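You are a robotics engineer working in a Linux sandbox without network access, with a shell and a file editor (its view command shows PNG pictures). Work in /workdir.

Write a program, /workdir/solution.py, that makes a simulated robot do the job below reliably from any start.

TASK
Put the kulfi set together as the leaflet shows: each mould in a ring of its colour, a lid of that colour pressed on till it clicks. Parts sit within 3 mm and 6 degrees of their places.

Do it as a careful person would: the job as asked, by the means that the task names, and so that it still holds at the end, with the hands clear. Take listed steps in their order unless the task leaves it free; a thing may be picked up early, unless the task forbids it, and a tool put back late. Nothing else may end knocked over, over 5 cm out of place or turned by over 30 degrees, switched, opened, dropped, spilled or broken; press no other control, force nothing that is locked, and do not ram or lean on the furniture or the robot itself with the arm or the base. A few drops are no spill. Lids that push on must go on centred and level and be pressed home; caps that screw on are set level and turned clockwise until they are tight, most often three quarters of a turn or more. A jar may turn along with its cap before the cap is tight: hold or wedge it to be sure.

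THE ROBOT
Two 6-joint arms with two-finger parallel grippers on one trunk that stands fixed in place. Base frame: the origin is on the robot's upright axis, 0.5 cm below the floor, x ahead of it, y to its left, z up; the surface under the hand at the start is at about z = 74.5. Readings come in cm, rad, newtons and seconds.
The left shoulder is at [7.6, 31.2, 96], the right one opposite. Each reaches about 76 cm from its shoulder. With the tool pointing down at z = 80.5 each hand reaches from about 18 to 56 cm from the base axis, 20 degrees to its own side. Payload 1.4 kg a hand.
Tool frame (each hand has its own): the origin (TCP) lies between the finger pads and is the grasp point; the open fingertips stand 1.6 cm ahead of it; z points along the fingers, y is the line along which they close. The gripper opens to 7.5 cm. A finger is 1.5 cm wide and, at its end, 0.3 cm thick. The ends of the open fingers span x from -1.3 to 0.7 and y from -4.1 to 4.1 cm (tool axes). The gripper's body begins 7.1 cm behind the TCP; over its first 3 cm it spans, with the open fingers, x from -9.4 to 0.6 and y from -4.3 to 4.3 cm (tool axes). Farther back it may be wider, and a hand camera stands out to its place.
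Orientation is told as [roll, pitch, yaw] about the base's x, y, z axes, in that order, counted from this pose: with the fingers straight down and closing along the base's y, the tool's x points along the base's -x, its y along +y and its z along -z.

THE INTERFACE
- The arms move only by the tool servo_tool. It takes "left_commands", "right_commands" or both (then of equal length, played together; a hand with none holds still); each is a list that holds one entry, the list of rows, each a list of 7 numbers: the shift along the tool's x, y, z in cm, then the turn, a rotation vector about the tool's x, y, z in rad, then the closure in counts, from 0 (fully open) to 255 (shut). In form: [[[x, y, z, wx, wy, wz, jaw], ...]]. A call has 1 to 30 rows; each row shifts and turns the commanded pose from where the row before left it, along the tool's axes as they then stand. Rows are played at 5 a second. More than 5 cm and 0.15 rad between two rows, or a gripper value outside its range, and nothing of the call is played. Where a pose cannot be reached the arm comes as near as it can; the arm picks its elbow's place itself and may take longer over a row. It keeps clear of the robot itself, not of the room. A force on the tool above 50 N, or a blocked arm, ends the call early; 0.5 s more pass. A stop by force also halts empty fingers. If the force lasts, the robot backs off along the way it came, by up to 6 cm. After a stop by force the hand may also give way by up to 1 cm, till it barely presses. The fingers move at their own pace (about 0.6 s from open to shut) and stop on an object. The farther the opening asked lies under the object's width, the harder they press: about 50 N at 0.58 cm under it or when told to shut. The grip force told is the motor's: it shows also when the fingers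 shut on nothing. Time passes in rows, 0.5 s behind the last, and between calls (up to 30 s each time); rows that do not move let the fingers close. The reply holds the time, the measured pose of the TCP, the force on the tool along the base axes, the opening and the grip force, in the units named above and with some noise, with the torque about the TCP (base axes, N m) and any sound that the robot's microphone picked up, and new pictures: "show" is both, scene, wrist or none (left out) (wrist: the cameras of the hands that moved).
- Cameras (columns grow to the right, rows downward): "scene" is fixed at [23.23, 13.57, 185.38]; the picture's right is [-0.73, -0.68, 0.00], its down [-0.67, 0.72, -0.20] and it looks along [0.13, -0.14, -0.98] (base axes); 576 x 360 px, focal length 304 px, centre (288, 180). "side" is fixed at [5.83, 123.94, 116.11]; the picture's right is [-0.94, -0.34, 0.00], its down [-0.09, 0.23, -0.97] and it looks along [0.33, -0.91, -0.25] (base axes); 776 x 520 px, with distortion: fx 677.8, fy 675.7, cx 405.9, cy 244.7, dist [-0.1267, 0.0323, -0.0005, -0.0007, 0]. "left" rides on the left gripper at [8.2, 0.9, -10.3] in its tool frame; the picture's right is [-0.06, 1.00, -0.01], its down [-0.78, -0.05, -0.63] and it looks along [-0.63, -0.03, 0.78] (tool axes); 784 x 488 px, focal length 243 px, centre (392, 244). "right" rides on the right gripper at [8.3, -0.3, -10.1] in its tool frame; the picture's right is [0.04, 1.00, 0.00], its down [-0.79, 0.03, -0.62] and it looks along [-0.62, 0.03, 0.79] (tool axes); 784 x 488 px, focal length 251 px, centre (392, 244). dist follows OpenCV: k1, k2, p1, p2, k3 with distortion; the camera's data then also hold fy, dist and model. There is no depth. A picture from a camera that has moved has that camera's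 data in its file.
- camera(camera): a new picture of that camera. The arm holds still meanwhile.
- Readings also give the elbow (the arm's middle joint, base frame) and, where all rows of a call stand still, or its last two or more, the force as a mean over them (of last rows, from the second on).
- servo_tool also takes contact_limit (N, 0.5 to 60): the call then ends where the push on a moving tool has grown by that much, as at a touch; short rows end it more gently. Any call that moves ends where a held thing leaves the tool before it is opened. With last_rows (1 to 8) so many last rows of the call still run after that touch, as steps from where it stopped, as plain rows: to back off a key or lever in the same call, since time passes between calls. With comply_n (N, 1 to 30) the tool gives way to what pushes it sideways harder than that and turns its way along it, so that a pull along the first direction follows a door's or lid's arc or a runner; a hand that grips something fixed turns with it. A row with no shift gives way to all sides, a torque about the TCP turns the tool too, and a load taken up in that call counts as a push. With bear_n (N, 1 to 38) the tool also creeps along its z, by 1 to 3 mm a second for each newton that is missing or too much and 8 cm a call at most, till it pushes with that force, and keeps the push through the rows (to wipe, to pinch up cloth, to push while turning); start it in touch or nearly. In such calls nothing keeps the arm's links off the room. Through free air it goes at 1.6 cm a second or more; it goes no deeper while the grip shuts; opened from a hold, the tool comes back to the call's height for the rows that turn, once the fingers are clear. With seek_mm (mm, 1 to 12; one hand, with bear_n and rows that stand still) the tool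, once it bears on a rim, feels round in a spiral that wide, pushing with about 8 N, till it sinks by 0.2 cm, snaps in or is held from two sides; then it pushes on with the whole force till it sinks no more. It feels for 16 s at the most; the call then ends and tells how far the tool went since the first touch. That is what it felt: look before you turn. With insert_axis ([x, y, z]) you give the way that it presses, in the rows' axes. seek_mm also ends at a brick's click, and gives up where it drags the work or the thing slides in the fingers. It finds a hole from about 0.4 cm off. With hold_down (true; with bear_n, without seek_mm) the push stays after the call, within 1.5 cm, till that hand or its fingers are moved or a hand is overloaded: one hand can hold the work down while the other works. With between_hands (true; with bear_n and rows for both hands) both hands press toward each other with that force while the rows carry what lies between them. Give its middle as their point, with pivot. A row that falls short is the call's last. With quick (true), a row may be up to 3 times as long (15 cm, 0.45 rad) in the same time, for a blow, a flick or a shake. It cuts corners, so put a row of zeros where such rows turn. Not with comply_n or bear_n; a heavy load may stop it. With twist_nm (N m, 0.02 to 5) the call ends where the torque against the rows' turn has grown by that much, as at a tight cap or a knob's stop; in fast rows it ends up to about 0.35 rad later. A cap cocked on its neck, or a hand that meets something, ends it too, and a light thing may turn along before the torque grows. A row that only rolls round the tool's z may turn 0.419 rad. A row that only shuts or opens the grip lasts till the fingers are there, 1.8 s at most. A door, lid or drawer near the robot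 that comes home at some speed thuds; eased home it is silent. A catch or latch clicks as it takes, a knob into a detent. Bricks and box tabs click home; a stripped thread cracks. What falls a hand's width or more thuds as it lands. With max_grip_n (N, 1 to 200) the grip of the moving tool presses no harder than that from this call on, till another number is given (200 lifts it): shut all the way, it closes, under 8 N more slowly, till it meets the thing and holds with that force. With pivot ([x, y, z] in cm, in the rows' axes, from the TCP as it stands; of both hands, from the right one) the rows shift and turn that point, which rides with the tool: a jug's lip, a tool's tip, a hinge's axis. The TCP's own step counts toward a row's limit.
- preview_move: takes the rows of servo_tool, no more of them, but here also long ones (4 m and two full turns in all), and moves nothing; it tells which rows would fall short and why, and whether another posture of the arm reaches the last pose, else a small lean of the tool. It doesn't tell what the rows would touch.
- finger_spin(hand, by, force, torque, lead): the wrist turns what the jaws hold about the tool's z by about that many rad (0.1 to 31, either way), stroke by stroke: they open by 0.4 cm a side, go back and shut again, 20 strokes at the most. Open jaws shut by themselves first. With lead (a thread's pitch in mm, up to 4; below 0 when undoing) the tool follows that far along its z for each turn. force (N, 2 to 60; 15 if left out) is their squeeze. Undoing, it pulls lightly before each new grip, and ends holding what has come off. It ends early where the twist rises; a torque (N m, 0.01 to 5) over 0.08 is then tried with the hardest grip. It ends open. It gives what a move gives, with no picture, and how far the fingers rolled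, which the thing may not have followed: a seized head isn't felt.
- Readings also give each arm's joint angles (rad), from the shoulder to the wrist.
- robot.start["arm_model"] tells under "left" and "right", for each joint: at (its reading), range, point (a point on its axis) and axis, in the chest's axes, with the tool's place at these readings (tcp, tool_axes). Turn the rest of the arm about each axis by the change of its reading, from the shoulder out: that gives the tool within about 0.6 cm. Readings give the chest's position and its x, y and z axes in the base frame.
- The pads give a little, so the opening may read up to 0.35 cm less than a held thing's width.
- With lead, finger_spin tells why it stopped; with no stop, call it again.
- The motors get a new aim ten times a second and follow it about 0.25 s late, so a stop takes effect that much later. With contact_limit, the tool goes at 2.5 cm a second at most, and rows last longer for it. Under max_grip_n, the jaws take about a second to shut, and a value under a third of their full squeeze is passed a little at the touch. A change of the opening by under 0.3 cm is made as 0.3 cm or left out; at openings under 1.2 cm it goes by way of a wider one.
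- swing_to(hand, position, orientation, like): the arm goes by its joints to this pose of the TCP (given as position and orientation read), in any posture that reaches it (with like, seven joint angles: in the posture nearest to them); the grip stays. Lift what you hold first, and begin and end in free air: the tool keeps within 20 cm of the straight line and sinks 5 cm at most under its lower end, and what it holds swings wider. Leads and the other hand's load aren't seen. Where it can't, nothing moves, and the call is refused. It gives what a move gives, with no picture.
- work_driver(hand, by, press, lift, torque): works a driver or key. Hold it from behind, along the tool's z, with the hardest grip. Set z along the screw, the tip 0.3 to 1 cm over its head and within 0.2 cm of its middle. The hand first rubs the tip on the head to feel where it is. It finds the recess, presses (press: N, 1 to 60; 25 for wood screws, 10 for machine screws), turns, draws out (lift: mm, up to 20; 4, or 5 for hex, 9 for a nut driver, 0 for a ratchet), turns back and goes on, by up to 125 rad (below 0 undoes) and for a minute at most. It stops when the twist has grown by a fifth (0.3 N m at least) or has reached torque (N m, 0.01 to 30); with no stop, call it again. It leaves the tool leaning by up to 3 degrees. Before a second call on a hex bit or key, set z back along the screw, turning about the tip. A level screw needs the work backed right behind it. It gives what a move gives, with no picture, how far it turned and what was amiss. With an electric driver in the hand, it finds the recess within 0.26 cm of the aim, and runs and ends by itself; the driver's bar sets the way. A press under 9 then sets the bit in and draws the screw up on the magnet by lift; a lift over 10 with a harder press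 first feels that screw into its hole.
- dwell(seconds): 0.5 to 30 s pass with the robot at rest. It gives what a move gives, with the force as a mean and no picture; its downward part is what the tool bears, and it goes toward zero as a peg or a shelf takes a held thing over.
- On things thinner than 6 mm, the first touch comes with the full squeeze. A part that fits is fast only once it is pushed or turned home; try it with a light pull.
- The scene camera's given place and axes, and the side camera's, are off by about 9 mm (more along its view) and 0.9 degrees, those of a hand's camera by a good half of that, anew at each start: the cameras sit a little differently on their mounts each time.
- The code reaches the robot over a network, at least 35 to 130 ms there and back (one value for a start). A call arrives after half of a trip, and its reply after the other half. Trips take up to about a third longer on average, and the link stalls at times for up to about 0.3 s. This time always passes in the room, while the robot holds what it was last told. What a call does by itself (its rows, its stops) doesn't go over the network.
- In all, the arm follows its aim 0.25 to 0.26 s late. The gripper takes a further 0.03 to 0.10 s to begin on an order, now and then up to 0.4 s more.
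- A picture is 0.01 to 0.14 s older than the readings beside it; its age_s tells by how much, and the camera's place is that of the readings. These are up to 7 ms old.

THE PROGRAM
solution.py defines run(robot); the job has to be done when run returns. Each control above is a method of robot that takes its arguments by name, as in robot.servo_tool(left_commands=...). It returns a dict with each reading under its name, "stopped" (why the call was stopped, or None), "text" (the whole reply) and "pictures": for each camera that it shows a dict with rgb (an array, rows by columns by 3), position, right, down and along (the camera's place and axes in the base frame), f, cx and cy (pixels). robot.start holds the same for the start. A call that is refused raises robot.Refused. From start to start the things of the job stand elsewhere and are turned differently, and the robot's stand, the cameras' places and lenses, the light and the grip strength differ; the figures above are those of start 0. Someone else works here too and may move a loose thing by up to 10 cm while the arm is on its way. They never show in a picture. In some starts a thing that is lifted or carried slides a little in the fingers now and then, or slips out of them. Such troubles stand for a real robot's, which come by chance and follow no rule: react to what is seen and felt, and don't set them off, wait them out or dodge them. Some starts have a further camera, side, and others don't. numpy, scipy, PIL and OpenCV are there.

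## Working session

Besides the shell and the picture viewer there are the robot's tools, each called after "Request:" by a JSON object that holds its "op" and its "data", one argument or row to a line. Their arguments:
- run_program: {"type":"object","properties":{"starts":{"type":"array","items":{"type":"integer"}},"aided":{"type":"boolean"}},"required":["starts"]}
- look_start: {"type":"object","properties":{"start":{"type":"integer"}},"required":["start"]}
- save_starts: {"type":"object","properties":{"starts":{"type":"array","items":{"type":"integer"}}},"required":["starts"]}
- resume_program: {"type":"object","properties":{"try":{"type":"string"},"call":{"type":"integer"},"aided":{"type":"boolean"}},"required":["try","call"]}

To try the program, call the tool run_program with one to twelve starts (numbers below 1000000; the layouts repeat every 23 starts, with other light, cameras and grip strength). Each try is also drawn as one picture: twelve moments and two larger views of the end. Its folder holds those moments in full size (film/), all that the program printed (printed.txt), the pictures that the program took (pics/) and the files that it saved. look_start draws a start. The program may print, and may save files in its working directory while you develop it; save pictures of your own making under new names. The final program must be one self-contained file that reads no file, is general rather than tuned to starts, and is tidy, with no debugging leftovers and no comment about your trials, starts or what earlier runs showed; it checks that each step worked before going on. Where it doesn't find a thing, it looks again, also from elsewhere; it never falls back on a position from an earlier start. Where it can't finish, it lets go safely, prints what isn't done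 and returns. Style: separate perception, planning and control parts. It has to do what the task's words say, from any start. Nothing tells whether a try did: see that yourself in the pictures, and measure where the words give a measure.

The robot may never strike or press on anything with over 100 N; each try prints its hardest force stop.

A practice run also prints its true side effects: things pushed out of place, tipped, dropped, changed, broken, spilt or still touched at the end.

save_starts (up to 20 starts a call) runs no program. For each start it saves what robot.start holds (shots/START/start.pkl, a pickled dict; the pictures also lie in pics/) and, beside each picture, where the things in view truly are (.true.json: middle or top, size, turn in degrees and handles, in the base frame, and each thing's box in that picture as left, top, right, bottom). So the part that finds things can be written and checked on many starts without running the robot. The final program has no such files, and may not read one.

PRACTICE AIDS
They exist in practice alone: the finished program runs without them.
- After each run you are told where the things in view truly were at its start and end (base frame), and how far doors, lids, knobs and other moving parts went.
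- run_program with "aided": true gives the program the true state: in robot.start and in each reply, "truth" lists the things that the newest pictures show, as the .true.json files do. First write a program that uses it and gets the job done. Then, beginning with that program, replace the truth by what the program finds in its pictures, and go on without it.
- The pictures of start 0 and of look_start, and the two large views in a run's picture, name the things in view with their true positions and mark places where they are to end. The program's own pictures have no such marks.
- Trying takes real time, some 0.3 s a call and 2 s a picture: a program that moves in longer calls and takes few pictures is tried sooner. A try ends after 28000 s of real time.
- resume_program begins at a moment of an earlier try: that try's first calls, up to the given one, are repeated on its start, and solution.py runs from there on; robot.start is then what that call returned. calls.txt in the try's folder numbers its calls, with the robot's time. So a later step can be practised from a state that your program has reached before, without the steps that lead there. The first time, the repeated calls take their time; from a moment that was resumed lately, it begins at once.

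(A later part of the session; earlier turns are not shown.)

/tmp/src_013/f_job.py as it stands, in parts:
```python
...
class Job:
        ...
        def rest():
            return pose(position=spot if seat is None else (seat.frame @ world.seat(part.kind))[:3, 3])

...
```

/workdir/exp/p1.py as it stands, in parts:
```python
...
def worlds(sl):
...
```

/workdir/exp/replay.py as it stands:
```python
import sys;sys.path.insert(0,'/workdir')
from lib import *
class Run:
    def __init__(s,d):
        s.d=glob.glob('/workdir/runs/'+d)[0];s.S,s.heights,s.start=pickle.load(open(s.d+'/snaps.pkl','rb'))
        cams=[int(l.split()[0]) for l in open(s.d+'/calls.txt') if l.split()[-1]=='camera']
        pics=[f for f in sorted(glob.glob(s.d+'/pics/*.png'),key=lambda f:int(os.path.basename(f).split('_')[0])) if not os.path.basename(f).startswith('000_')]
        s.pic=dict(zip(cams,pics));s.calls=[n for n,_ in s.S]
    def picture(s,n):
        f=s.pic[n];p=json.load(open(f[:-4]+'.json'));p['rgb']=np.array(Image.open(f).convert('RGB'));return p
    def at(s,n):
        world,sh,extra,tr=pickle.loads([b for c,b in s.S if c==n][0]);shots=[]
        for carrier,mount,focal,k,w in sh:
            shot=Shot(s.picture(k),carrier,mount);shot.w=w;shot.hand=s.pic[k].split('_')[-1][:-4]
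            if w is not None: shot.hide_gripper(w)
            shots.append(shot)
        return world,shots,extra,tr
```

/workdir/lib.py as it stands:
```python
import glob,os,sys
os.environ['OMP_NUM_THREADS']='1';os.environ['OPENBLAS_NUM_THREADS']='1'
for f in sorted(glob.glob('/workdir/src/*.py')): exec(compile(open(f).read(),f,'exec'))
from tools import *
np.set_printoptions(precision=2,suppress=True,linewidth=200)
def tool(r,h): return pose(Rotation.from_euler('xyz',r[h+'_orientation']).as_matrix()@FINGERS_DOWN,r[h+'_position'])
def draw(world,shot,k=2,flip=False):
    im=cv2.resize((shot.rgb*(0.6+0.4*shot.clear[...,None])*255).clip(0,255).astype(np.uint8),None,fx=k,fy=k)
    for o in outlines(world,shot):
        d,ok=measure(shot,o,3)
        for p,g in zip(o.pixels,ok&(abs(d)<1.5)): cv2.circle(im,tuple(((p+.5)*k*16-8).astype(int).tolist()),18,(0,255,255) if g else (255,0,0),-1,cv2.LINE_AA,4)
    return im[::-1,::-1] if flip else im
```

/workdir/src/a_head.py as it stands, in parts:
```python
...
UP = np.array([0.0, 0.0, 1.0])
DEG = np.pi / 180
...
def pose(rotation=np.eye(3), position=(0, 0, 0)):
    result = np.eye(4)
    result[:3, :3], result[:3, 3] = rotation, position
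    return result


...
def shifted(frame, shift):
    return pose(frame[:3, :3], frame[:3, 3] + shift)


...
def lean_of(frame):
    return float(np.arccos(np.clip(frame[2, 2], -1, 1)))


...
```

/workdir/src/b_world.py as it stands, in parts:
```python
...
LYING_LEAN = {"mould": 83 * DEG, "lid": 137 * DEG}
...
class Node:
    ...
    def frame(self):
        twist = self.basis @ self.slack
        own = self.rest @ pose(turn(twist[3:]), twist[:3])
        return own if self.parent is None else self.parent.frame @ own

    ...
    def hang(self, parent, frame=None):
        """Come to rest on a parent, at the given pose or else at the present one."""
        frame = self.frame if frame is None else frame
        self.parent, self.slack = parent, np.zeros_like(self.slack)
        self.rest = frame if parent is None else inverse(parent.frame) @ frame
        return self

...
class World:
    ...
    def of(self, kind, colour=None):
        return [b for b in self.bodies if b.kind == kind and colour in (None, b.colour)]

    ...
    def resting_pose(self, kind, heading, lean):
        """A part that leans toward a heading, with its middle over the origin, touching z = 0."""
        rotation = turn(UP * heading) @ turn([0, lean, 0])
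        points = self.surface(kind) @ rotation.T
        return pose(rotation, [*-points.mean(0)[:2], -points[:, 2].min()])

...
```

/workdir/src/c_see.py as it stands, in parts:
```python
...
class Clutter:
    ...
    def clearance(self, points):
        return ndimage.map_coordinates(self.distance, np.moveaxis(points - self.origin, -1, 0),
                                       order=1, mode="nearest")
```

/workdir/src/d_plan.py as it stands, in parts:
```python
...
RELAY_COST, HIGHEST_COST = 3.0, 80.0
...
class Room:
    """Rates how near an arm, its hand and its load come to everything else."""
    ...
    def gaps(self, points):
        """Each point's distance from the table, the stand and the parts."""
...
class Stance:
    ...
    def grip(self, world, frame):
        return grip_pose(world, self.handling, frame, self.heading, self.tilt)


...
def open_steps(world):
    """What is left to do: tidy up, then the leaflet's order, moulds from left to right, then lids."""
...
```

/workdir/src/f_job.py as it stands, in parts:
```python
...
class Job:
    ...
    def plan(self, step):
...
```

```bash
cd /workdir && cat > exp/p2.py <<'EOF'
from p1 import *
rng=np.random.default_rng(int(sys.argv[1]))
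for st,W,J in worlds(slice(int(sys.argv[1]),None,2)):
  for kind,lean in (('mould',LYING_LEAN['mould']),)*3+(('lid',LYING_LEAN['lid']),)*2+(('lid',np.pi),):
    part=W.of(kind)[0];keep=part.rest.copy()
    while True:
        p=np.r_[rng.uniform([28,-35],[62,40]),W.level];room=Room(W,J.arms[0],0,[part]);room.level=-99
        if min(room.gaps(p+UP),W.clutter.clearance((p+UP)[None])[0])>5.5: break
    h=rng.uniform(0,360)
    part.hang(W.table,shifted(W.resting_pose(kind,h*DEG,lean),p))
    o=[];t=time.time()
    while part.stray and len(o)<4:
        T=J.plan(open_steps(W)[0])
        if T.cost>HIGHEST_COST: o.append('FAIL');break
        g=T.take.grip(W,part.frame);g2=T.put.grip(W,T.put.frame)
        o.append('%s tilt%.0f %.1f/%.1f c%.1f lean %.0f [%.0f %.0f]'%(T.take.arm.hand[0],T.take.tilt/DEG,T.take.cost,T.put.cost,T.cost,lean_of(T.put.frame)/DEG,180-lean_of(g)/DEG,180-lean_of(g2)/DEG))
        part.hang(W.table,T.put.frame if lean_of(T.put.frame)>60*DEG else pose(position=[*T.put.frame[:2,3],W.level]))
    print(st,kind,'%.0f'%(lean/DEG),p[:2].round(),'h%.0f'%h,'%.0fs'%(time.time()-t),' | '.join(o),flush=True)
    part.rest=keep
EOF
cd exp; (timeout 560 python p2.py 0 > /tmp/a0 2>&1 & timeout 560 python p2.py 1 > /tmp/a1 2>&1; wait); cat /tmp/a0 /tmp/a1
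```

```text
1 mould 83 [ 29. -34.] h293 12s r tilt122 3.6/3.1 c19.2 lean 83 [39 39] | r tilt62 5.8/3.6 c9.4 lean 0 [21 62]
1 mould 83 [28. 29.] h12 20s l tilt92 3.7/1.4 c16.6 lean 83 [9 9] | l tilt62 4.9/3.6 c8.5 lean 0 [21 62]
1 mould 83 [ 29. -26.] h241 20s r tilt-76 2.1/1.3 c17.3 lean 83 [7 7] | r tilt-40 2.2/8.6 c10.9 lean 0 [43 40]
1 lid 137 [ 30. -10.] h54 66s l tilt98 12.8/1.5 c20.3 lean 52 [39 46]
1 lid 137 [ 36. -31.] h146 63s r tilt-88 5.5/8.4 c19.9 lean 52 [49 36]
1 lid 180 [ 35. -28.] h209 132s l tilt-136 1.6/0.9 c21.9 lean 137 [44 1] | l tilt-88 3.0/7.4 c16.4 lean 52 [49 36]
8 mould 83 [32. 20.] h334 23s l tilt80 2.5/3.5 c19.7 lean 83 [3 3] | l tilt62 6.6/4.0 c10.7 lean 0 [21 62]
8 mould 83 [57. 39.] h345 14s l tilt104 3.2/2.9 c19.8 lean 83 [21 21] | l tilt62 6.6/4.0 c10.7 lean 0 [21 62]
8 mould 83 [33. 38.] h320 14s l tilt98 2.7/2.8 c19.2 lean 83 [15 15] | l tilt62 6.6/4.0 c10.7 lean 0 [21 62]
8 lid 137 [36. 25.] h332 106s l tilt146 2.1/1.6 c27.2 lean 137 [9 9] | l tilt104 7.5/6.9 c20.4 lean 52 [33 52]
8 lid 137 [ 57. -30.] h124 72s r tilt-118 1.5/1.7 c40.7 lean 137 [19 19] | r tilt98 24.4/4.0 c34.4 lean 52 [40 46]
5 mould 83 [ 47. -33.] h271 10s r tilt-76 2.7/0.6 c15.6 lean 83 [7 7] | r tilt-34 2.0/7.2 c9.2 lean 0 [49 34]
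5 mould 83 [30. 13.] h307 17s l tilt104 0.7/1.5 c13.6 lean 83 [21 21] | l tilt62 4.9/3.6 c8.5 lean 0 [21 62]
5 mould 83 [ 35. -29.] h308 8s r tilt62 4.9/3.6 c8.5 lean 0 [21 62]
5 lid 137 [57. 31.] h170 34s l tilt-88 7.9/7.2 c21.1 lean 52 [50 36]
5 lid 137 [ 37. -34.] h232 27s r tilt-88 2.9/7.2 c16.1 lean 52 [49 36]
5 lid 180 [29. 16.] h331 86s r tilt-130 1.8/0.4 c20.2 lean 137 [50 7] | r tilt-88 1.7/7.2 c15.0 lean 52 [49 36]
10 mould 83 [ 50. -17.] h277 2s r tilt56 8.9/2.7 c11.5 lean 0 [27 56]
10 mould 83 [30. 27.] h59 10s l tilt62 5.9/3.6 c9.5 lean 0 [21 62]
10 mould 83 [ 52. -22.] h143 27s r tilt-76 1.9/1.7 c17.2 lean 83 [7 7] | r tilt-40 2.5/8.1 c10.6 lean 0 [43 40]
10 lid 137 [ 28. -15.] h152 132s r tilt146 6.6/1.2 c26.8 lean 137 [12 9] | r tilt98 8.4/1.6 c16.0 lean 52 [39 46]
10 lid 137 [57. 12.] h292 126s l tilt152 6.0/1.2 c26.8 lean 137 [16 15] | l tilt98 9.2/1.4 c16.6 lean 52 [39 46]
```

Request:
{"op": "run_program", "data": {
  "starts": [6,8,9,21,12,13],
  "aided": true
}}

```text
start 6: the program ran to its end; ended at 727 s after 592 calls; force stops 0; side effects: none; picture: runs/015_start6/film.png
truly, at the start (base frame, cm): kulfi stand middle [47.7, 2.5, 75.8], turned -69.0 degrees; kulfi mould middle [35.6, -22.1, 77.8], turned 104.0 degrees; kulfi mould middle [54.5, 24.9, 77.8], turned 96.0 degrees; kulfi mould middle [58.5, -13.1, 77.8], turned 100.0 degrees; kulfi mould middle [50.3, -24.8, 77.8], turned 91.0 degrees; kulfi mould middle [66.6, 32.6, 77.8], turned 82.0 degrees; kulfi mould middle [41.2, 28.6, 77.8], turned 116.0 degrees; mould lid middle [56.3, 35.0, 75.0], turned 134.0 degrees; mould lid middle [66.3, -34.4, 75.0], turned 74.0 degrees; mould lid middle [57.3, 43.1, 75.0], turned 58.0 degrees; mould lid middle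 [52.0, -33.8, 75.0], turned 71.0 degrees; mould lid middle [44.5, 38.4, 75.0], turned 96.0 degrees; mould lid middle [36.9, -12.1, 75.0], turned 110.0 degrees; dark green bottle middle [49.0, 60.7, 86.2], turned -89.0 degrees
truly, at the end (base frame, cm): kulfi stand middle [47.7, 2.5, 75.8], turned -69.0 degrees; kulfi mould middle [42.3, 7.6, 78.5], turned 134.0 degrees; kulfi mould middle [48.5, 9.9, 78.5], turned 76.0 degrees; kulfi mould middle [44.6, 1.3, 78.5], turned 146.0 degrees; kulfi mould middle [50.9, 3.6, 78.5], turned 162.0 degrees; kulfi mould middle [47.0, -4.9, 78.5], turned 11.0 degrees; kulfi mould middle [53.2, -2.6, 78.5], turned 83.0 degrees; mould lid middle [48.5, 9.9, 83.2], turned 103.0 degrees; mould lid middle [42.3, 7.6, 83.2], turned 124.0 degrees; mould lid middle [50.9, 3.6, 83.2], turned 13.0 degrees; mould lid middle [44.6, 1.3, 83.2], turned 116.0 degrees; mould lid middle [47.0, -4.9, 83.2], turned 42.0 degrees; mould lid middle [53.2, -2.6, 83.2], turned 111.0 degrees; dark green bottle middle [49.0, 60.7, 86.2], turned -89.0 degrees
calls 591 cpu 30

start 8: the program ran to its end; ended at 900 s after 698 calls; force stops 0; side effects: none; picture: runs/015_start8/film.png
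truly, at the start (base frame, cm): kulfi stand middle [50.6, 6.4, 75.9], turned -54.0 degrees; kulfi mould middle [59.1, -15.4, 78.0], turned 68.0 degrees; kulfi mould middle [54.3, 34.5, 78.0], turned 93.0 degrees; kulfi mould middle [55.9, -22.0, 78.0], turned 76.0 degrees; kulfi mould middle [37.6, -13.7, 78.0], turned 73.0 degrees; kulfi mould middle [44.1, 26.9, 78.0], turned 131.0 degrees; kulfi mould middle [57.2, 25.9, 78.0], turned 98.0 degrees; mould lid middle [46.0, 33.6, 75.1], turned 89.0 degrees; mould lid middle [41.9, -24.3, 75.1], turned 66.0 degrees; mould lid middle [37.2, 31.5, 75.1], turned 133.0 degrees; mould lid middle [43.8, -11.4, 75.1], turned 109.0 degrees; mould lid middle [66.2, 41.7, 75.1], turned 82.0 degrees; mould lid middle [64.9, -30.3, 75.1], turned 82.0 degrees; kitchen roll middle [41.6, -40.8, 85.3], turned 124.0 degrees; water bottle middle [39.9, 47.5, 87.1], turned 122.0 degrees
truly, at the end (base frame, cm): kulfi stand middle [50.6, 6.5, 75.9], turned -53.0 degrees; kulfi mould middle [49.3, 13.8, 78.7], turned 67.0 degrees; kulfi mould middle [53.3, 8.5, 78.7], turned 113.0 degrees; kulfi mould middle [57.3, 3.2, 78.7], turned 82.0 degrees; kulfi mould middle [51.9, -0.8, 78.7], turned 54.0 degrees; mould lid middle [49.3, 13.8, 83.4], turned 63.0 degrees; mould lid middle [44.0, 9.9, 83.4], turned 91.0 degrees; mould lid middle [53.3, 8.5, 83.4], turned 66.0 degrees; mould lid middle [48.0, 4.6, 83.4], turned 134.0 degrees; mould lid middle [57.3, 3.2, 83.4], turned 56.0 degrees; mould lid middle [51.9, -0.8, 83.4], turned 127.0 degrees; water bottle middle [39.9, 47.5, 87.1], turned 122.0 degrees; kitchen roll middle [41.6, -40.8, 85.3], turned 124.0 degrees
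Looking again, as a yellow lid nearby is not where it was.
calls 697 cpu 41

start 9: the program ran to its end; ended at 762 s after 607 calls; force stops 0; side effects: none; picture: runs/015_start9/film.png
truly, at the start (base frame, cm): kulfi stand middle [46.5, 9.9, 76.3], turned -71.0 degrees; kulfi mould middle [42.7, 32.7, 78.5], turned 107.0 degrees; kulfi mould middle [48.8, -17.3, 78.5], turned 135.0 degrees; kulfi mould middle [59.1, -15.5, 78.5], turned 94.0 degrees; kulfi mould middle [53.6, 38.4, 78.5], turned 80.0 degrees; kulfi mould middle [57.3, -2.3, 78.5], turned 89.0 degrees; kulfi mould middle [59.8, 30.3, 78.5], turned 62.0 degrees; mould lid middle [37.2, 28.2, 75.5], turned 54.0 degrees; mould lid middle [43.8, 40.7, 75.5], turned 119.0 degrees; mould lid middle [35.0, -8.8, 75.5], turned 70.0 degrees; mould lid middle [51.4, -31.4, 75.5], turned 72.0 degrees; mould lid middle [61.4, -25.4, 75.5], turned 109.0 degrees; mould lid middle [48.9, 54.6, 75.5], turned 130.0 degrees; tumbler middle [36.3, -42.9, 78.7], turned -78.0 degrees
truly, at the end (base frame, cm): kulfi stand middle [46.5, 9.9, 76.3], turned -71.0 degrees; kulfi mould middle [47.6, 17.5, 79.1], turned 87.0 degrees; kulfi mould middle [41.0, 15.3, 79.1], turned 166.0 degrees; kulfi mould middle [43.3, 8.9, 79.1], turned 136.0 degrees; kulfi mould middle [49.8, 11.0, 79.1], turned 34.0 degrees; kulfi mould middle [52.0, 4.5, 79.1], turned 123.0 degrees; kulfi mould middle [45.6, 2.3, 79.1], turned 38.0 degrees; mould lid middle [47.6, 17.5, 84.1], turned 40.0 degrees; mould lid middle [41.0, 15.3, 84.1], turned 82.0 degrees; mould lid middle [49.8, 11.0, 84.1], turned 100.0 degrees; mould lid middle [43.3, 8.9, 84.1], turned 119.0 degrees; mould lid middle [45.6, 2.3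, 84.1], turned 142.0 degrees; mould lid middle [52.0, 4.5, 84.1], turned 73.0 degrees; tumbler middle [36.3, -42.9, 78.7], turned -78.0 degrees
calls 606 cpu 31

start 21: the program ran to its end; ended at 759 s after 607 calls; force stops 0; side effects: none; picture: runs/015_start21/film.png
truly, at the start (base frame, cm): kulfi stand middle [45.4, 3.1, 76.0], turned -81.0 degrees; kulfi mould middle [59.4, -24.5, 78.1], turned 70.0 degrees; kulfi mould middle [57.6, 26.5, 78.1], turned 63.0 degrees; kulfi mould middle [72.5, 21.1, 78.1], turned 74.0 degrees; kulfi mould middle [42.2, 19.6, 78.1], turned 117.0 degrees; kulfi mould middle [63.3, -19.6, 78.1], turned 83.0 degrees; kulfi mould middle [51.6, -24.9, 78.1], turned 81.0 degrees; mould lid middle [42.3, 29.2, 75.2], turned 79.0 degrees; mould lid middle [43.3, -37.6, 75.2], turned 102.0 degrees; mould lid middle [59.2, -41.2, 75.2], turned 80.0 degrees; mould lid middle [51.1, -18.7, 75.2], turned 108.0 degrees; mould lid middle [69.2, 36.1, 75.2], turned 64.0 degrees; mould lid middle [47.5, 39.1, 75.2], turned 116.0 degrees; tumbler middle [34.5, -55.6, 78.4], turned 44.0 degrees; washing-up liquid middle [64.1, 9.9, 85.1], turned -39.0 degrees
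truly, at the end (base frame, cm): kulfi stand middle [45.4, 3.1, 76.0], turned -81.0 degrees; kulfi mould middle [41.0, 9.4, 78.8], turned 101.0 degrees; kulfi mould middle [47.8, 10.4, 78.8], turned 43.0 degrees; kulfi mould middle [42.1, 2.6, 78.8], turned 3.0 degrees; kulfi mould middle [48.9, 3.7, 78.8], turned 88.0 degrees; kulfi mould middle [43.1, -4.2, 78.8], turned 109.0 degrees; kulfi mould middle [49.9, -3.2, 78.8], turned 130.0 degrees; mould lid middle [47.8, 10.4, 83.7], turned 54.0 degrees; mould lid middle [41.0, 9.4, 83.7], turned 161.0 degrees; mould lid middle [42.1, 2.6, 83.7], turned 135.0 degrees; mould lid middle [48.9, 3.7, 83.7], turned 133.0 degrees; mould lid middle [43.1, -4.2, 83.7], turned 17.0 degrees; mould lid middle [49.9, -3.2, 83.7], turned 67.0 degrees; tumbler middle [34.5, -55.6, 78.4], turned 44.0 degrees
calls 606 cpu 34

start 12: the program ran to its end; ended at 724 s after 593 calls; force stops 0; side effects: none; picture: runs/015_start12/film.png
truly, at the start (base frame, cm): kulfi stand middle [52.8, 2.2, 75.9], turned -95.0 degrees; kulfi mould middle [60.7, 30.8, 78.1], turned 124.0 degrees; kulfi mould middle [62.4, 22.9, 78.1], turned 110.0 degrees; kulfi mould middle [40.9, -24.8, 78.1], turned 88.0 degrees; kulfi mould middle [40.7, 22.6, 78.1], turned 88.0 degrees; kulfi mould middle [67.2, -22.0, 78.1], turned 60.0 degrees; kulfi mould middle [55.4, -19.4, 78.1], turned 90.0 degrees; mould lid middle [57.2, 38.5, 75.0], turned 110.0 degrees; mould lid middle [50.2, 25.7, 75.0], turned 93.0 degrees; mould lid middle [38.7, 42.3, 75.0], turned 105.0 degrees; mould lid middle [47.3, -17.2, 75.0], turned 82.0 degrees; mould lid middle [59.4, -39.4, 75.0], turned 84.0 degrees; mould lid middle [45.6, -32.7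, 75.0], turned 56.0 degrees
truly, at the end (base frame, cm): kulfi stand middle [52.8, 2.2, 75.9], turned -95.0 degrees; kulfi mould middle [57.1, 9.1, 78.9], turned 127.0 degrees; kulfi mould middle [49.8, 9.7, 78.9], turned 93.0 degrees; kulfi mould middle [49.3, 2.5, 78.9], turned 117.0 degrees; kulfi mould middle [56.5, 1.9, 78.9], turned 64.0 degrees; kulfi mould middle [48.7, -4.7, 78.9], turned 83.0 degrees; kulfi mould middle [56.0, -5.3, 78.9], turned 114.0 degrees; mould lid middle [49.8, 9.7, 84.1], turned 76.0 degrees; mould lid middle [57.1, 9.1, 84.1], turned 103.0 degrees; mould lid middle [49.3, 2.5, 84.1], turned 68.0 degrees; mould lid middle [56.5, 1.9, 84.1], turned 85.0 degrees; mould lid middle [56.0, -5.3, 84.1], turned 121.0 degrees; mould lid middle [48.7, -4.7, 84.1], turned 91.0 degrees
calls 592 cpu 32

start 13: the program ran to its end; ended at 723 s after 606 calls; force stops 0; side effects: none; picture: runs/015_start13/film.png
truly, at the start (base frame, cm): kulfi stand middle [47.9, 0.7, 75.8], turned -86.0 degrees; kulfi mould middle [54.4, -19.7, 77.8], turned 92.0 degrees; kulfi mould middle [37.9, -22.2, 77.8], turned 81.0 degrees; kulfi mould middle [60.3, 27.9, 77.8], turned 99.0 degrees; kulfi mould middle [58.0, 15.5, 77.8], turned 66.0 degrees; kulfi mould middle [45.7, 21.8, 77.8], turned 109.0 degrees; kulfi mould middle [45.9, -22.4, 77.8], turned 59.0 degrees; mould lid middle [64.3, 41.4, 75.0], turned 144.0 degrees; mould lid middle [53.7, 40.6, 75.0], turned 84.0 degrees; mould lid middle [48.5, -15.5, 75.0], turned 56.0 degrees; mould lid middle [46.2, 29.6, 75.0], turned 52.0 degrees; mould lid middle [66.2, -33.9, 75.0], turned 93.0 degrees; mould lid middle [49.1, -28.6, 75.0], turned 116.0 degrees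; steel tumbler middle [39.7, 53.1, 78.4], turned -17.0 degrees
truly, at the end (base frame, cm): kulfi stand middle [47.9, 0.7, 75.8], turned -86.0 degrees; kulfi mould middle [44.2, 7.0, 78.5], turned 113.0 degrees; kulfi mould middle [50.8, 7.5, 78.5], turned 107.0 degrees; kulfi mould middle [51.2, 0.9, 78.5], turned 69.0 degrees; kulfi mould middle [44.7, 0.5, 78.5], turned 31.0 degrees; kulfi mould middle [45.2, -6.1, 78.5], turned 79.0 degrees; kulfi mould middle [51.7, -5.6, 78.5], turned 103.0 degrees; mould lid middle [44.2, 7.0, 83.2], turned 102.0 degrees; mould lid middle [50.8, 7.5, 83.2], turned 46.0 degrees; mould lid middle [44.7, 0.5, 83.2], turned 76.0 degrees; mould lid middle [51.2, 0.9, 83.2], turned 20.0 degrees; mould lid middle [45.2, -6.1, 83.2], turned 131.0 degrees; mould lid middle [51.7, -5.6, 83.2], turned 143.0 degrees; steel tumbler middle [39.7, 53.1, 78.4], turned -17.0 degrees
calls 605 cpu 34
```

```bash
cd /workdir; cp -r src /tmp/src_015; python exp/sum.py 015; for s in 6 8 9 21 12 13; do grep -c "ASKEW\|HIGH" runs/015_start$s/trace.txt; done
```

```text
015_start6 OK   m6 l6 dz 0.0 591 snaps [16, 13, 12, 9, 18, 12] |  
015_start8 OK   m6 l6 dz 0.0 697 snaps [20, 26, 22, 22, 25, 22] | 248 a yellow lid nearby moved; 279 ASKEW yellow mould 
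015_start9 OK   m6 l6 dz 0.0 606 snaps [16, 24, 21, 25, 16, 23] |  
015_start12 OK   m6 l6 dz 0.0 592 snaps [13, 13, 21, 12, 15, 10] |  
015_start13 OK   m6 l6 dz 0.0 605 snaps [23, 19, 17, 16, 24, 21] |  
015_start21 OK   m6 l6 dz 0.0 606 snaps [8, 17, 10, 12, 9, 13] |  
0
1
0
0
0
0
```

View /workdir/runs/015_start8/film.png

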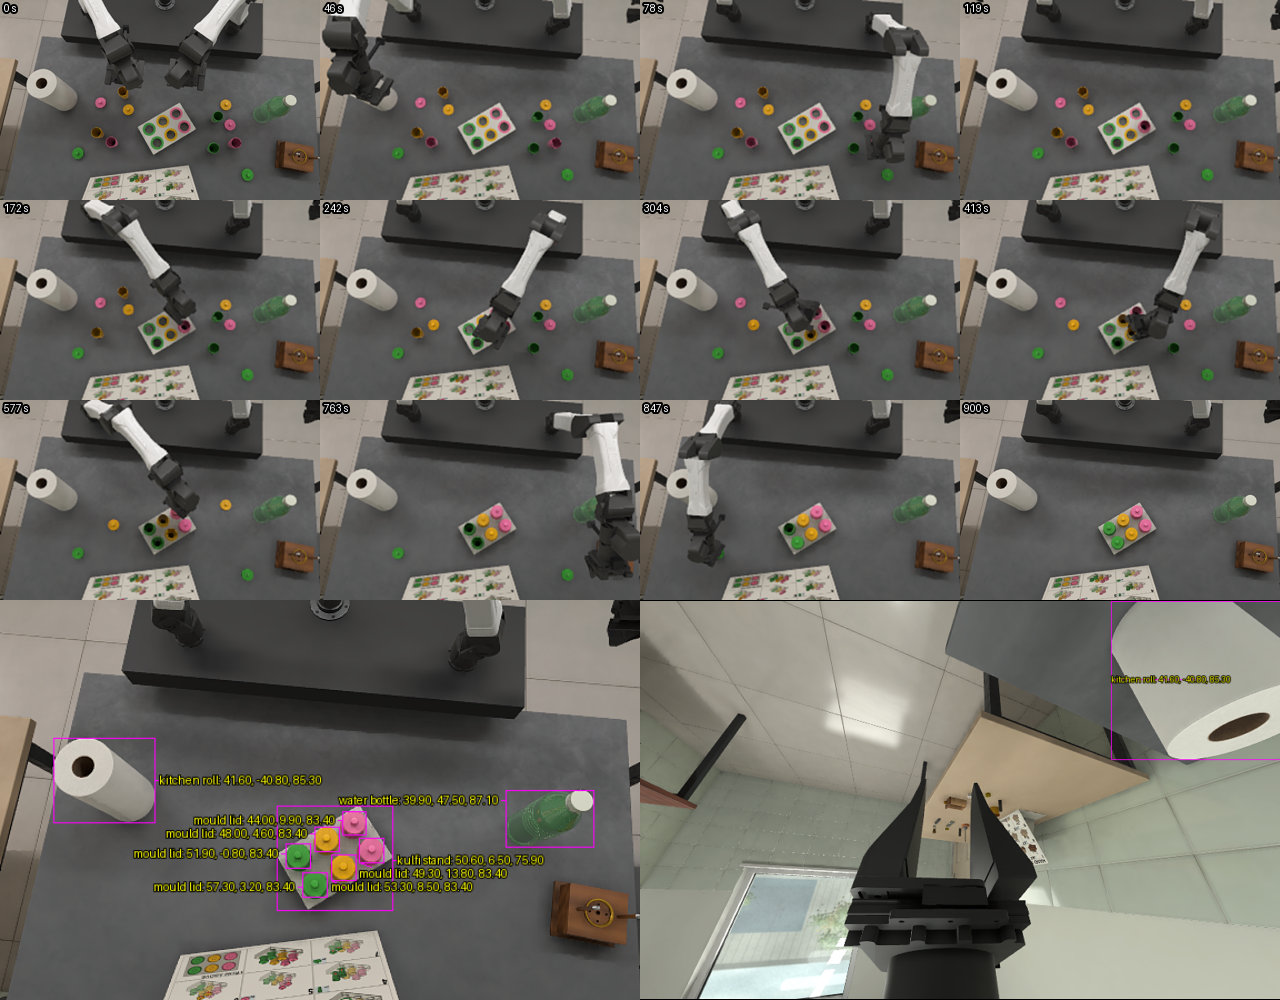

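```bash
cd /workdir && awk '$1>=252 && $1<=345' runs/015_start8/trace.txt | cut -c1-210
```

```text
 252 WORLD True 1.1s s 0.9525 z 73.50 stand [51.27  6.35] -54.3 yl[38.1 31.6] pl[46.9 33.6] gm[57.9 25.6] gl[67.  41.6] pl[ 42.3 -24.4] gl[ 65.3 -30.8] yl[ 51.7 -17.1] []
 252 PLAN 0.0s green mould [30.81 26.09] left t0 h0 c0.0 -> left t34 h-53 c2.1  c2.1
 253       mv l 22 [56.68  4.   88.29] lag [-0.23  0.6  -2.78] F [0 0 1] w 4.01 dq -0.4 -4.2 14.5 -10.1 0.3 0.3   
 254    track cam [-0.05 -0.2   0.27 -0.11  0.54  0.17] tgt [57.94  2.74 73.5 ] 24/34 219/308 load [ 3.35 -0.04  5.89] 34.7 54/60 tilt 1.5 0 REFUTED yellow mould [ 4. 75.]
 255       mv l 2 [57.21  3.53 89.88] lag [-0.    0.59 -3.15] F [ 4 -1  0] w 4.01    
 256       mv l 1 [56.85  3.68 88.56] lag [-0.22  0.72 -3.67] F [3 0 2] w 4.01 dq -0.5 -4.4 16.7 -11.4 0.3 0.5   
 257       mv l 1 [57.07  3.54 88.35] lag [-0.12  0.69 -3.16] F [-2  1  0] w 4.01 dq -0.5 -4.1 15.1 -10.7 0.3 0.3   
 258       mv l 1 [56.96  3.52 87.69] lag [-0.19  0.67 -3.15] F [0 0 0] w 4.01 dq -0.4 -3.0 12.9 -9.3 0.4 0.4   
 259       mv l 1 [57.04  3.5  87.39] lag [-0.13  0.64 -2.98] F [2 0 1] w 4.01 dq -0.5 -2.8 12.0 -9.1 0.4 0.4   
 260       mv l 1 [56.92  3.55 86.83] lag [-0.21  0.66 -3.16] F [ 2 -1  0] w 4.01 dq -0.5 -2.3 11.4 -8.8 0.4 0.4   
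 261       mv l 1 [56.94  3.55 86.68] lag [-0.23  0.66 -3.06] F [1 0 1] w 4.01 dq -0.4 -2.3 11.2 -8.7 0.4 0.5   
 262       mv l 1 [57.02  3.5  86.68] lag [-0.17  0.61 -2.81] F [0 0 0] w 4.01 dq -0.4 -2.3 10.6 -8.3 0.3 0.5   
 263       mv l 1 [57.13  3.44 86.67] lag [-0.02  0.52 -2.57] F [ 1 -1  1] w 4.01 dq -0.3 -1.9 9.5 -7.9 0.4 0.5   
 264       mv l 1 [56.8   3.59 85.8 ] lag [-0.22  0.59 -3.19] F [ 3 -1  1] w 4.01 dq -0.3 -1.3 9.5 -7.9 0.4 0.5   
 264     glide [ 0.17 -0.04  0.33 -0.17 -0.17 -0.14] 
 265    track cam [-0.01 -0.22  0.23 -0.1   0.51  0.2 ] tgt [57.95  2.75 73.5 ] 6/16 237/326 load [ 3.34 -0.02  5.91] 34.5 43/47 tilt 0.1 1 REFUTED yellow mould [18. 75.]
 266       mv l 1 [57.04  3.48 85.67] lag [-0.11  0.51 -2.52] F [1 0 0] w 4.01 dq -0.3 -1.6 8.8 -7.5 0.4 0.5   
 267       mv l 1 [57.1   3.49 85.24] lag [ 0.02  0.46 -2.15] F [-1  0  1] w 4.01 dq -0.4 -1.3 7.4 -6.9 0.4 0.4   
 268       mv l 1 [57.08  3.52 84.54] lag [ 0.13  0.44 -2.05] F [0 0 1] w 4.01 dq -0.4 -0.8 6.3 -6.4 0.4 0.4   
 269       mv l 1 [56.89  3.52 83.75] lag [ 0.07  0.4  -2.04] F [ 2 -1  3] w 4.01 dq -0.3 -0.4 5.8 -5.9 0.4 0.5   
 270       mv l 1 [56.9   3.55 82.99] lag [ 0.09  0.38 -2.  ] F [ 3 -1  0] w 4.01 dq -0.3 -0.3 5.5 -5.9 0.4 0.6   
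 271       mv l 1 [56.9   3.58 82.23] lag [ 0.1   0.38 -2.14] F [-3  2  1] w 4.01 dq -0.3 -0.1 5.2 -5.8 0.5 0.6   
 272       mv l 1 [56.9   3.54 81.89] lag [ 0.1   0.34 -2.08] F [0 1 0] w 4.01 dq -0.2 0.2 4.6 -5.6 0.5 0.6   
 273       mv l 1 [56.91  3.51 81.56] lag [ 0.11  0.31 -2.12] F [-2  0  2] w 4.01 dq -0.2 0.2 4.7 -5.7 0.5 0.6   
 274       mv l 1 [56.94  3.52 81.35] lag [ 0.14  0.32 -2.08] F [0 0 1] w 4.01 dq -0.2 0.4 4.3 -5.5 0.5 0.6   
 275       mv l 1 [56.91  3.53 81.14] lag [ 0.11  0.33 -2.04] F [0 0 1] w 4.01 dq -0.2 0.3 4.5 -5.5 0.5 0.6   
 276       mv l 1 [56.95  3.53 80.86] lag [ 0.15  0.33 -2.07] F [0 0 1] w 4.01 dq -0.2 0.5 4.2 -5.4 0.5 0.6   
 276     glide [-0.12  0.08  0.05  0.41  1.22 -0.06] 
 277       mv l 3 [56.94  3.51 80.84] lag [ 0.14  0.31 -2.09] F [0 1 1] w 5.51 dq -0.2 0.5 4.2 -5.4 0.5 0.5   
 278       mv l 9 [56.57  3.71 86.25] lag [-0.23  0.51 -4.68] F [ 2 -1 -1] w 5.51 dq -0.2 -1.0 12.2 -10.1 0.3 0.4   
 279    track cam [ 0.03 -0.16  0.25 -0.02  0.55  0.17] tgt [57.95  2.82 74.13] 51/55 309/389 lean [-0.02  0.   -0.06 -0.13  0.39]
 279    track cam [ 0.03 -0.12  0.27  0.08  0.6   0.14] tgt [58.09  2.74 74.06] 51/54 311/386 seat [ 0.13  0.05 -0.14  0.12 -0.16]
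 279    track cam [-0.05 -0.22  0.28 -0.14  0.62  0.26] tgt [53.69  8.76 74.37] 82/84 372/389 seat [-0.75  0.07  0.17  0.51 16.25]
 279 ASKEW yellow mould
 279 PLAN 1.2s yellow mould [53.69  8.76] left t46 h-68 c1.0 -> left t46 h-64 c2.7  c3.7
 280       mv l 10 [53.49  7.48 85.76] lag [-0.27 -0.01 -2.35] F [-1  0  1] w 6.21 dq 0.2 -1.6 8.4 -7.4 0.3 0.4   
 281    track cam [-0.33 -0.4   0.29 -0.05  0.46  0.61] tgt [53.64  8.77 74.41] 61/61 498/512 lean [ 0.   -0.05  0.04 -0.38  0.26]
 282       mv l 2 [54.14  8.16 86.97] lag [-0.13  0.05 -2.57] F [-4  1  0] w 6.21 dq 0.2 -3.6 12.9 -10.4 0.5 0.6   
 283       mv l 1 [54.13  8.16 86.96] lag [-0.06  0.1  -2.17] F [0 1 1] w 6.21 dq 0.1 -3.0 10.8 -8.9 0.4 0.5   
 284       mv l 1 [53.99  8.12 86.46] lag [-0.13  0.11 -2.27] F [ 1 -1  1] w 6.21 dq -0.0 -2.5 9.9 -8.3 0.4 0.4   
 285       mv l 1 [53.98  8.11 86.23] lag [-0.15  0.13 -2.25] F [0 0 2] w 6.21 dq 0.1 -2.4 9.8 -8.1 0.4 0.4   
 286       mv l 1 [54.02  8.   86.03] lag [-0.12  0.04 -2.2 ] F [ 3 -1  1] w 6.21 dq 0.1 -2.3 9.6 -8.1 0.4 0.4   
 287       mv l 1 [54.01  8.15 85.72] lag [-0.12  0.14 -2.26] F [-1  0  0] w 6.21 dq -0.0 -2.1 9.2 -7.9 0.4 0.4   
 287     glide [-0.01 -0.07 -0.1   0.06  0.16 -0.15] 
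 288    track cam [-0.33 -0.38  0.3  -0.15  0.51  0.52] tgt [53.62  8.76 74.42] 59/60 497/523 lean [-0.01 -0.07  0.05 -0.51  0.26]
 289       mv l 1 [54.02  8.13 84.99] lag [-0.08  0.17 -2.19] F [ 1 -1  2] w 6.21 dq -0.1 -1.8 8.5 -7.6 0.4 0.4   
 290       mv l 1 [54.06  8.14 84.35] lag [-0.    0.21 -2.03] F [1 0 0] w 6.21 dq -0.1 -1.7 7.7 -7.2 0.4 0.3   
 291       mv l 1 [53.93  8.11 83.52] lag [-0.06  0.22 -2.06] F [ 0 -1  1] w 6.21 dq -0.1 -1.2 6.9 -6.7 0.4 0.3   
 292       mv l 1 [54.01  8.1  82.71] lag [ 0.02  0.23 -2.21] F [-2  0  1] w 6.21 dq -0.1 -0.7 6.4 -6.6 0.4 0.2   
 293       mv l 1 [54.04  8.   82.49] lag [ 0.09  0.14 -2.02] F [1 0 1] w 6.21 dq -0.1 -0.6 5.7 -6.3 0.4 0.2   
 294       mv l 1 [54.    8.05 82.06] lag [ 0.12  0.13 -2.1 ] F [0 0 0] w 6.21 dq -0.1 -0.3 5.4 -6.2 0.4 0.2   
 295       mv l 1 [53.86  8.08 81.74] lag [ 0.02  0.14 -2.17] F [-1  0  0] w 6.21 dq -0.1 -0.2 5.4 -6.2 0.4 0.3   
 296       mv l 1 [53.89  8.14 81.47] lag [ 0.01  0.2  -2.19] F [-1  1  1] w 6.21 dq -0.1 -0.1 5.3 -5.9 0.4 0.3   
 297       mv l 1 [53.94  8.09 81.15] lag [ 0.04  0.18 -2.26] F [-1  0  1] w 6.21 dq -0.1 0.2 5.1 -5.9 0.4 0.2   
 297     glide [-0.01 -0.    0.2  -0.1   0.28 -0.14] 
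 298       mv l 6 [53.92  8.01 81.04] lag [ 0.02  0.1  -2.37] F [0 1 1] w 4.13 dq -0.1 0.3 5.1 -6.0 0.1 0.1   
 299       mv l 8 [53.61  8.05 85.8 ] lag [-0.29  0.14 -4.61] F [ 4  0 -2] w 4.13 dq -0.0 -1.2 12.7 -10.6 -0.0 0.1   
 300       mv l 11 [52.85  8.34 88.59] lag [-0.16 -0.05 -2.42] F [-2  1  1] w 4.13 dq 0.1 0.7 4.8 -6.1 0.2 -0.0   
 301    track cam [-0.23 -0.28  0.19  0.54  0.56  0.36] tgt [54.09  8.39 73.5 ] 50/51 357/371 load [ 4.72 -0.19  4.64] 50.5 100/103 tilt 4.6 2
 302       mv l 2 [52.92  9.37 88.3 ] lag [-0.35  0.06 -3.98] F [ 4 -1 -1] w 4.13 dq 0.2 2.5 4.7 -6.1 0.6 -0.2   
 303       mv l 1 [53.31  9.27 88.41] lag [-0.18  0.1  -3.11] F [ 0  0 -1] w 4.13 dq 0.2 1.7 4.4 -5.9 0.6 -0.3   
 304       mv l 1 [53.29  9.23 88.02] lag [-0.11  0.13 -2.7 ] F [0 0 1] w 4.13 dq 0.1 1.4 4.4 -6.0 0.5 -0.5   
 305       mv l 1 [53.25  9.2  87.57] lag [-0.04  0.12 -2.46] F [0 0 1] w 4.13 dq -0.0 1.3 3.9 -5.6 0.5 -0.5   
 306       mv l 1 [53.14  9.26 86.99] lag [-0.04  0.19 -2.49] F [0 0 0] w 4.13 dq -0.0 1.4 3.8 -5.6 0.4 -0.6   
 307       mv l 1 [53.08  9.22 86.66] lag [-0.06  0.19 -2.44] F [0 1 1] w 4.13 dq 0.0 1.4 3.7 -5.6 0.4 -0.6   
 308       mv l 1 [53.1   9.18 86.39] lag [-0.03  0.17 -2.43] F [0 0 1] w 4.13 dq -0.0 1.5 3.6 -5.5 0.4 -0.7   
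 309       mv l 1 [53.12  9.2  86.14] lag [ 0.01  0.19 -2.43] F [0 0 1] w 4.13 dq -0.0 1.7 3.4 -5.5 0.4 -0.7   
 310       mv l 1 [53.06  9.19 85.92] lag [-0.01  0.18 -2.4 ] F [1 0 1] w 4.13 dq -0.0 1.5 3.4 -5.5 0.4 -0.6   
 311       mv l 1 [53.11  9.18 85.72] lag [ 0.05  0.17 -2.35] F [0 1 1] w 4.13 dq -0.0 1.7 3.2 -5.3 0.4 -0.6   
 311     glide [-0.06  0.03  0.01 -0.36  0.39  0.34] 
 312    track cam [-0.19 -0.32  0.12  0.21  0.51  0.45] tgt [54.08  8.36 73.5 ] 14/14 363/372 load [ 4.57 -0.21  4.77] 49.4 68/85 tilt 1.2 3
 313       mv l 1 [53.    9.25 84.79] lag [ 0.    0.16 -2.48] F [1 0 0] w 4.13 dq 0.0 1.9 3.0 -5.3 0.4 -0.6   
 314       mv l 1 [53.04  9.29 84.03] lag [ 0.03  0.19 -2.44] F [-1  0  1] w 4.13 dq -0.1 2.1 2.8 -5.2 0.4 -0.6   
 315       mv l 1 [52.96  9.27 83.18] lag [-0.03  0.17 -2.49] F [-3  0  2] w 4.13 dq -0.1 2.3 2.6 -5.1 0.4 -0.5   
 316       mv l 1 [53.1   9.28 82.42] lag [ 0.06  0.18 -2.45] F [0 0 1] w 4.13 dq -0.1 2.4 2.3 -4.9 0.4 -0.6   
 317       mv l 1 [53.08  9.28 81.88] lag [ 0.07  0.19 -2.43] F [0 0 0] w 4.13 dq -0.1 2.5 2.2 -4.9 0.4 -0.6   
 318       mv l 1 [53.03  9.27 81.37] lag [ 0.02  0.18 -2.54] F [2 0 2] w 4.13 dq -0.1 2.5 2.3 -5.3 0.4 -0.5   
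 319       mv l 1 [53.05  9.27 81.21] lag [ 0.04  0.18 -2.45] F [1 1 2] w 4.13 dq -0.1 2.6 2.2 -5.1 0.4 -0.5   
 320       mv l 1 [53.08  9.25 80.83] lag [ 0.07  0.16 -2.58] F [0 0 1] w 4.13 dq 0.0 2.8 2.0 -5.0 0.4 -0.5   
 321       mv l 1 [53.11  9.22 80.66] lag [ 0.1   0.13 -2.5 ] F [ 0 -1  0] w 4.13 dq 0.0 2.8 1.8 -5.0 0.4 -0.5   
 321     glide [-0.1   0.07 -0.11  0.48  0.88  0.07] 
 322       mv l 3 [53.16  9.24 80.67] lag [ 0.15  0.15 -2.49] F [0 0 1] w 5.63 dq -0.1 2.8 1.9 -5.4 0.4 -0.5   
 323       mv l 9 [52.68  9.37 86.95] lag [-0.33  0.28 -4.21] F [ 0  0 -3] w 5.63 dq -0.1 2.5 5.7 -7.7 0.4 -0.6   
 324    track cam [-0.1  -0.33  0.19  0.28  0.43  0.44] tgt [54.13  8.41 74.2 ] 52/60 410/434 lean [ 0.02  0.02  0.01 -0.12 -0.07]
 324    track cam [-0.09 -0.31  0.18  0.3   0.43  0.44] tgt [54.37  8.25 74.15] 54/61 414/435 seat [ 0.3   0.1  -0.05  0.45 -2.08]
 324 PLAN 1.0s green mould [57.94 25.65] left t26 h-5 c0.1 -> left t26 h-45 c1.6  c1.7
 325       mv l 21 [56.89 25.41 84.97] lag [-0.17 -0.19 -2.34] F [2 0 0] w 6.22 dq 0.0 0.0 5.4 -6.1 -0.5 -0.3   
 326    track cam [ 0.01 -0.3   0.04  0.06  0.13  0.2 ] tgt [58.   25.79 73.5 ] 88/107 88/107
 327       mv l 2 [57.12 25.99 85.83] lag [-0.19 -0.27 -2.87] F [-4  0 -1] w 6.22 dq 0.1 -0.4 7.5 -8.0 -1.0 -0.3   
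 328       mv l 1 [57.13 26.07 85.77] lag [-0.2  -0.24 -2.47] F [-1 -1  1] w 6.22 dq 0.0 -0.5 6.7 -7.1 -0.9 -0.2   
 329       mv l 1 [57.11 26.06 85.34] lag [-0.23 -0.25 -2.46] F [-1  0  1] w 6.22 dq 0.0 -0.1 5.9 -6.4 -0.9 -0.2   
 330       mv l 1 [57.29 26.05 85.25] lag [-0.07 -0.27 -2.23] F [0 0 1] w 6.22 dq 0.0 -0.2 5.7 -6.4 -0.9 -0.2   
 331       mv l 1 [57.13 26.05 84.79] lag [-0.14 -0.28 -2.4 ] F [ 1 -1  1] w 6.22 dq 0.0 0.1 5.6 -6.3 -0.9 -0.2   
 332       mv l 1 [57.2  26.06 84.71] lag [-0.08 -0.28 -2.23] F [0 0 0] w 6.22 dq 0.0 0.1 5.2 -6.2 -0.9 -0.2   
 333       mv l 1 [57.16 26.14 84.49] lag [-0.08 -0.21 -2.2 ] F [ 0  0 -1] w 6.22 dq -0.1 0.1 5.2 -6.1 -1.0 -0.2   
 334       mv l 1 [57.14 26.1  84.12] lag [-0.08 -0.21 -2.32] F [-2  1  1] w 6.22 dq -0.1 0.4 4.9 -5.9 -0.9 -0.2   
 334     glide [-0.   -0.03  0.18  0.41  0.09 -0.01] 
 335    track cam [-0.03 -0.28  0.05  0.02  0.12  0.2 ] tgt [57.99 25.81 73.5 ] 91/111 91/111
 336       mv l 1 [57.18 26.04 83.49] lag [-0.01 -0.26 -2.15] F [ 1 -1  1] w 6.22 dq -0.0 0.3 4.5 -5.9 -0.9 -0.2   
 337       mv l 1 [57.01 26.12 82.54] lag [-0.12 -0.2  -2.3 ] F [-2  0  0] w 6.22 dq -0.1 0.6 4.5 -5.8 -1.0 -0.2   
 338       mv l 1 [57.08 26.1  81.9 ] lag [-0.09 -0.2  -2.32] F [0 0 1] w 6.22 dq -0.1 0.7 4.3 -5.7 -0.9 -0.2   
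 339       mv l 1 [57.12 26.09 81.53] lag [-0.04 -0.2  -2.26] F [ 0 -1  2] w 6.22 dq -0.0 0.8 4.2 -5.6 -0.9 -0.2   
 340       mv l 1 [57.07 26.09 81.18] lag [-0.06 -0.2  -2.3 ] F [0 0 1] w 6.22 dq -0.0 0.8 4.1 -5.8 -0.9 -0.2   
 341       mv l 1 [57.1  26.09 80.91] lag [-0.03 -0.19 -2.32] F [-2  0  1] w 6.22 dq -0.1 1.0 3.8 -5.5 -0.9 -0.2   
 342       mv l 1 [57.17 26.09 80.75] lag [ 0.07 -0.19 -2.23] F [0 0 1] w 6.22 dq -0.2 1.1 3.5 -5.4 -0.9 -0.3   
 343       mv l 1 [57.02 26.12 80.33] lag [-0.02 -0.16 -2.4 ] F [-2  0  1] w 6.22 dq -0.2 1.2 3.7 -5.7 -0.9 -0.3   
 343     glide [ 0.04 -0.04  0.15  0.38  0.21 -0.03] 
 344       mv l 6 [57.04 26.08 80.12] lag [-0.   -0.2  -2.61] F [-1  0  1] w 4.03 dq -0.1 1.4 3.9 -6.1 -0.8 -0.1   
 345       mv l 8 [56.55 26.17 85.42] lag [-0.49 -0.11 -4.31] F [ 1  0 -1] w 4.03 dq -0.2 1.2 7.7 -7.8 -0.8 -0.1   
```

```bash
cd /workdir/exp && cat > t1.py <<'EOF'
from replay import *
# print moments at which truth tilt of any mould/lid is >3 deg
for d in sorted(sum([glob.glob('/workdir/runs/'+a) for a in sys.argv[1:]],[])):
    R=Run(d.split('/')[-1]);o=[]
    for n,b in R.S:
        tr=pickle.loads(b)[3] or []
        x=['%s%s t%d'%(t['name'].split()[-1],np.round(t['centre'],1),t['tilt']) for t in tr if t['name'] in('kulfi mould','mould lid') and t['tilt']>4 and t['centre'][2]<81]
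        if x and (not o or o[-1][1]!=x): o.append((n,x))
    print(d.split('/')[-1],o)
EOF
python t1.py '015*'; cd ..; awk '$1>=150 && $1<=250' runs/015_start8/trace.txt | grep -v " mv " | cut -c1-200
```

```text
015_start12 []
015_start13 []
015_start21 []
015_start6 []
015_start8 [(254, ['mould[53.5  8.1 78.8] t20'])]
015_start9 []
 159     glide [-0.02 -0.02 -0.02 -0.01  0.41 -0.25] 
 160    track cam [ 0.02 -0.48  0.11 -0.35  0.23  0.38] tgt [53.97  8.09 73.5 ] 50/50 413/415 load [ 2.72 -0.03  6.52] 26.1 51/63 tilt 0.9 1 REFUTED yellow lid [ 0. 86.]
 171     glide [-0.15  0.05  0.03  0.28  1.49 -0.35] 
 174    track cam [ 0.04 -0.44  0.14 -0.45  0.34  0.35] tgt [53.97  8.08 74.25] 50/50 456/457 lean [-0.02  0.02  0.05 -0.01  0.37] REFUTED yellow lid [ 0. 81.]
 174    track cam [ 0.04 -0.44  0.14 -0.46  0.34  0.35] tgt [54.13  8.1  74.22] 50/50 457/458 seat [0.05 0.16 0.02 0.97 0.05] REFUTED yellow lid [ 0. 81.]
 174 PLAN 1.1s yellow mould [ 56.36 -22.06] right t32 h9 c0.3 -> right t32 h79 c1.1  c1.4
 179    track cam [-0.24 -0.23  0.23  0.06  0.09 -0.11] tgt [ 56.34 -22.19  73.5 ] 82/103 82/103
 186     glide [-0.07 -0.02 -0.12 -0.16  0.72  0.27] 
 187    track cam [-0.28 -0.2   0.15  0.05  0.09 -0.18] tgt [ 56.27 -22.22  73.5 ] 87/111 87/111
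 196     glide [-0.07  0.08  0.17 -0.19  0.78  0.29] 
 200    track cam [ 0.18 -0.5   0.07  0.58  0.79  0.01] tgt [48.42  4.31 73.5 ] 71/71 334/340 load [ 3.27 -0.1   5.82] 31.5 67/70 tilt 1.9 1
 209     glide [ 0.02 -0.01 -0.01  0.43 -0.04 -0.07] 
 210    track cam [ 0.22 -0.51  0.05  0.61  0.79  0.11] tgt [48.31  4.28 73.5 ] 59/59 343/344 load [ 3.08 -0.1   6.04] 29.8 49/53 tilt 1.3 1
 221     glide [-0.04 -0.05  0.01 -1.52  0.61  0.22] 
 224    track cam [ 0.31 -0.42  0.16  0.49  0.84  0.22] tgt [48.35  4.18 74.14] 35/38 394/402 lean [ 0.02  0.03 -0.06  0.84 -0.54]
 224    track cam [ 0.33 -0.41  0.15  0.52  0.84  0.25] tgt [48.21  4.26 74.06] 31/39 391/405 seat [-0.13 -0.01 -0.13  0.29  0.28]
 224 PLAN 1.2s green mould [44.79 26.88] left t32 h-5 c0.3 -> left t32 h-53 c1.4  c1.7
 228    track cam [ 0.22 -0.12 -0.14 -0.09 -0.13  0.2 ] tgt [44.85 26.83 73.5 ] 78/96 78/96
 235     glide [-0.05  0.01 -0.03 -0.11  0.4   0.02] 
 236    track cam [ 0.16 -0.23 -0.21  0.03 -0.    0.3 ] tgt [44.8  26.81 73.5 ] 85/106 85/106
 244     glide [-0.03 -0.01  0.02 -0.08  0.25  0.12] 
 248    track cam [-0.06  0.25  0.65 -0.18  1.01 -0.42] tgt [57.68  2.68 73.5 ] 44/44 286/307 load [ 3.32 -0.04  5.94] 34.0 53/60 tilt 3.4 2 REFUTED yellow lid [ 0. 64.]
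 248 SETBACK a yellow lid nearby is not where it was
```

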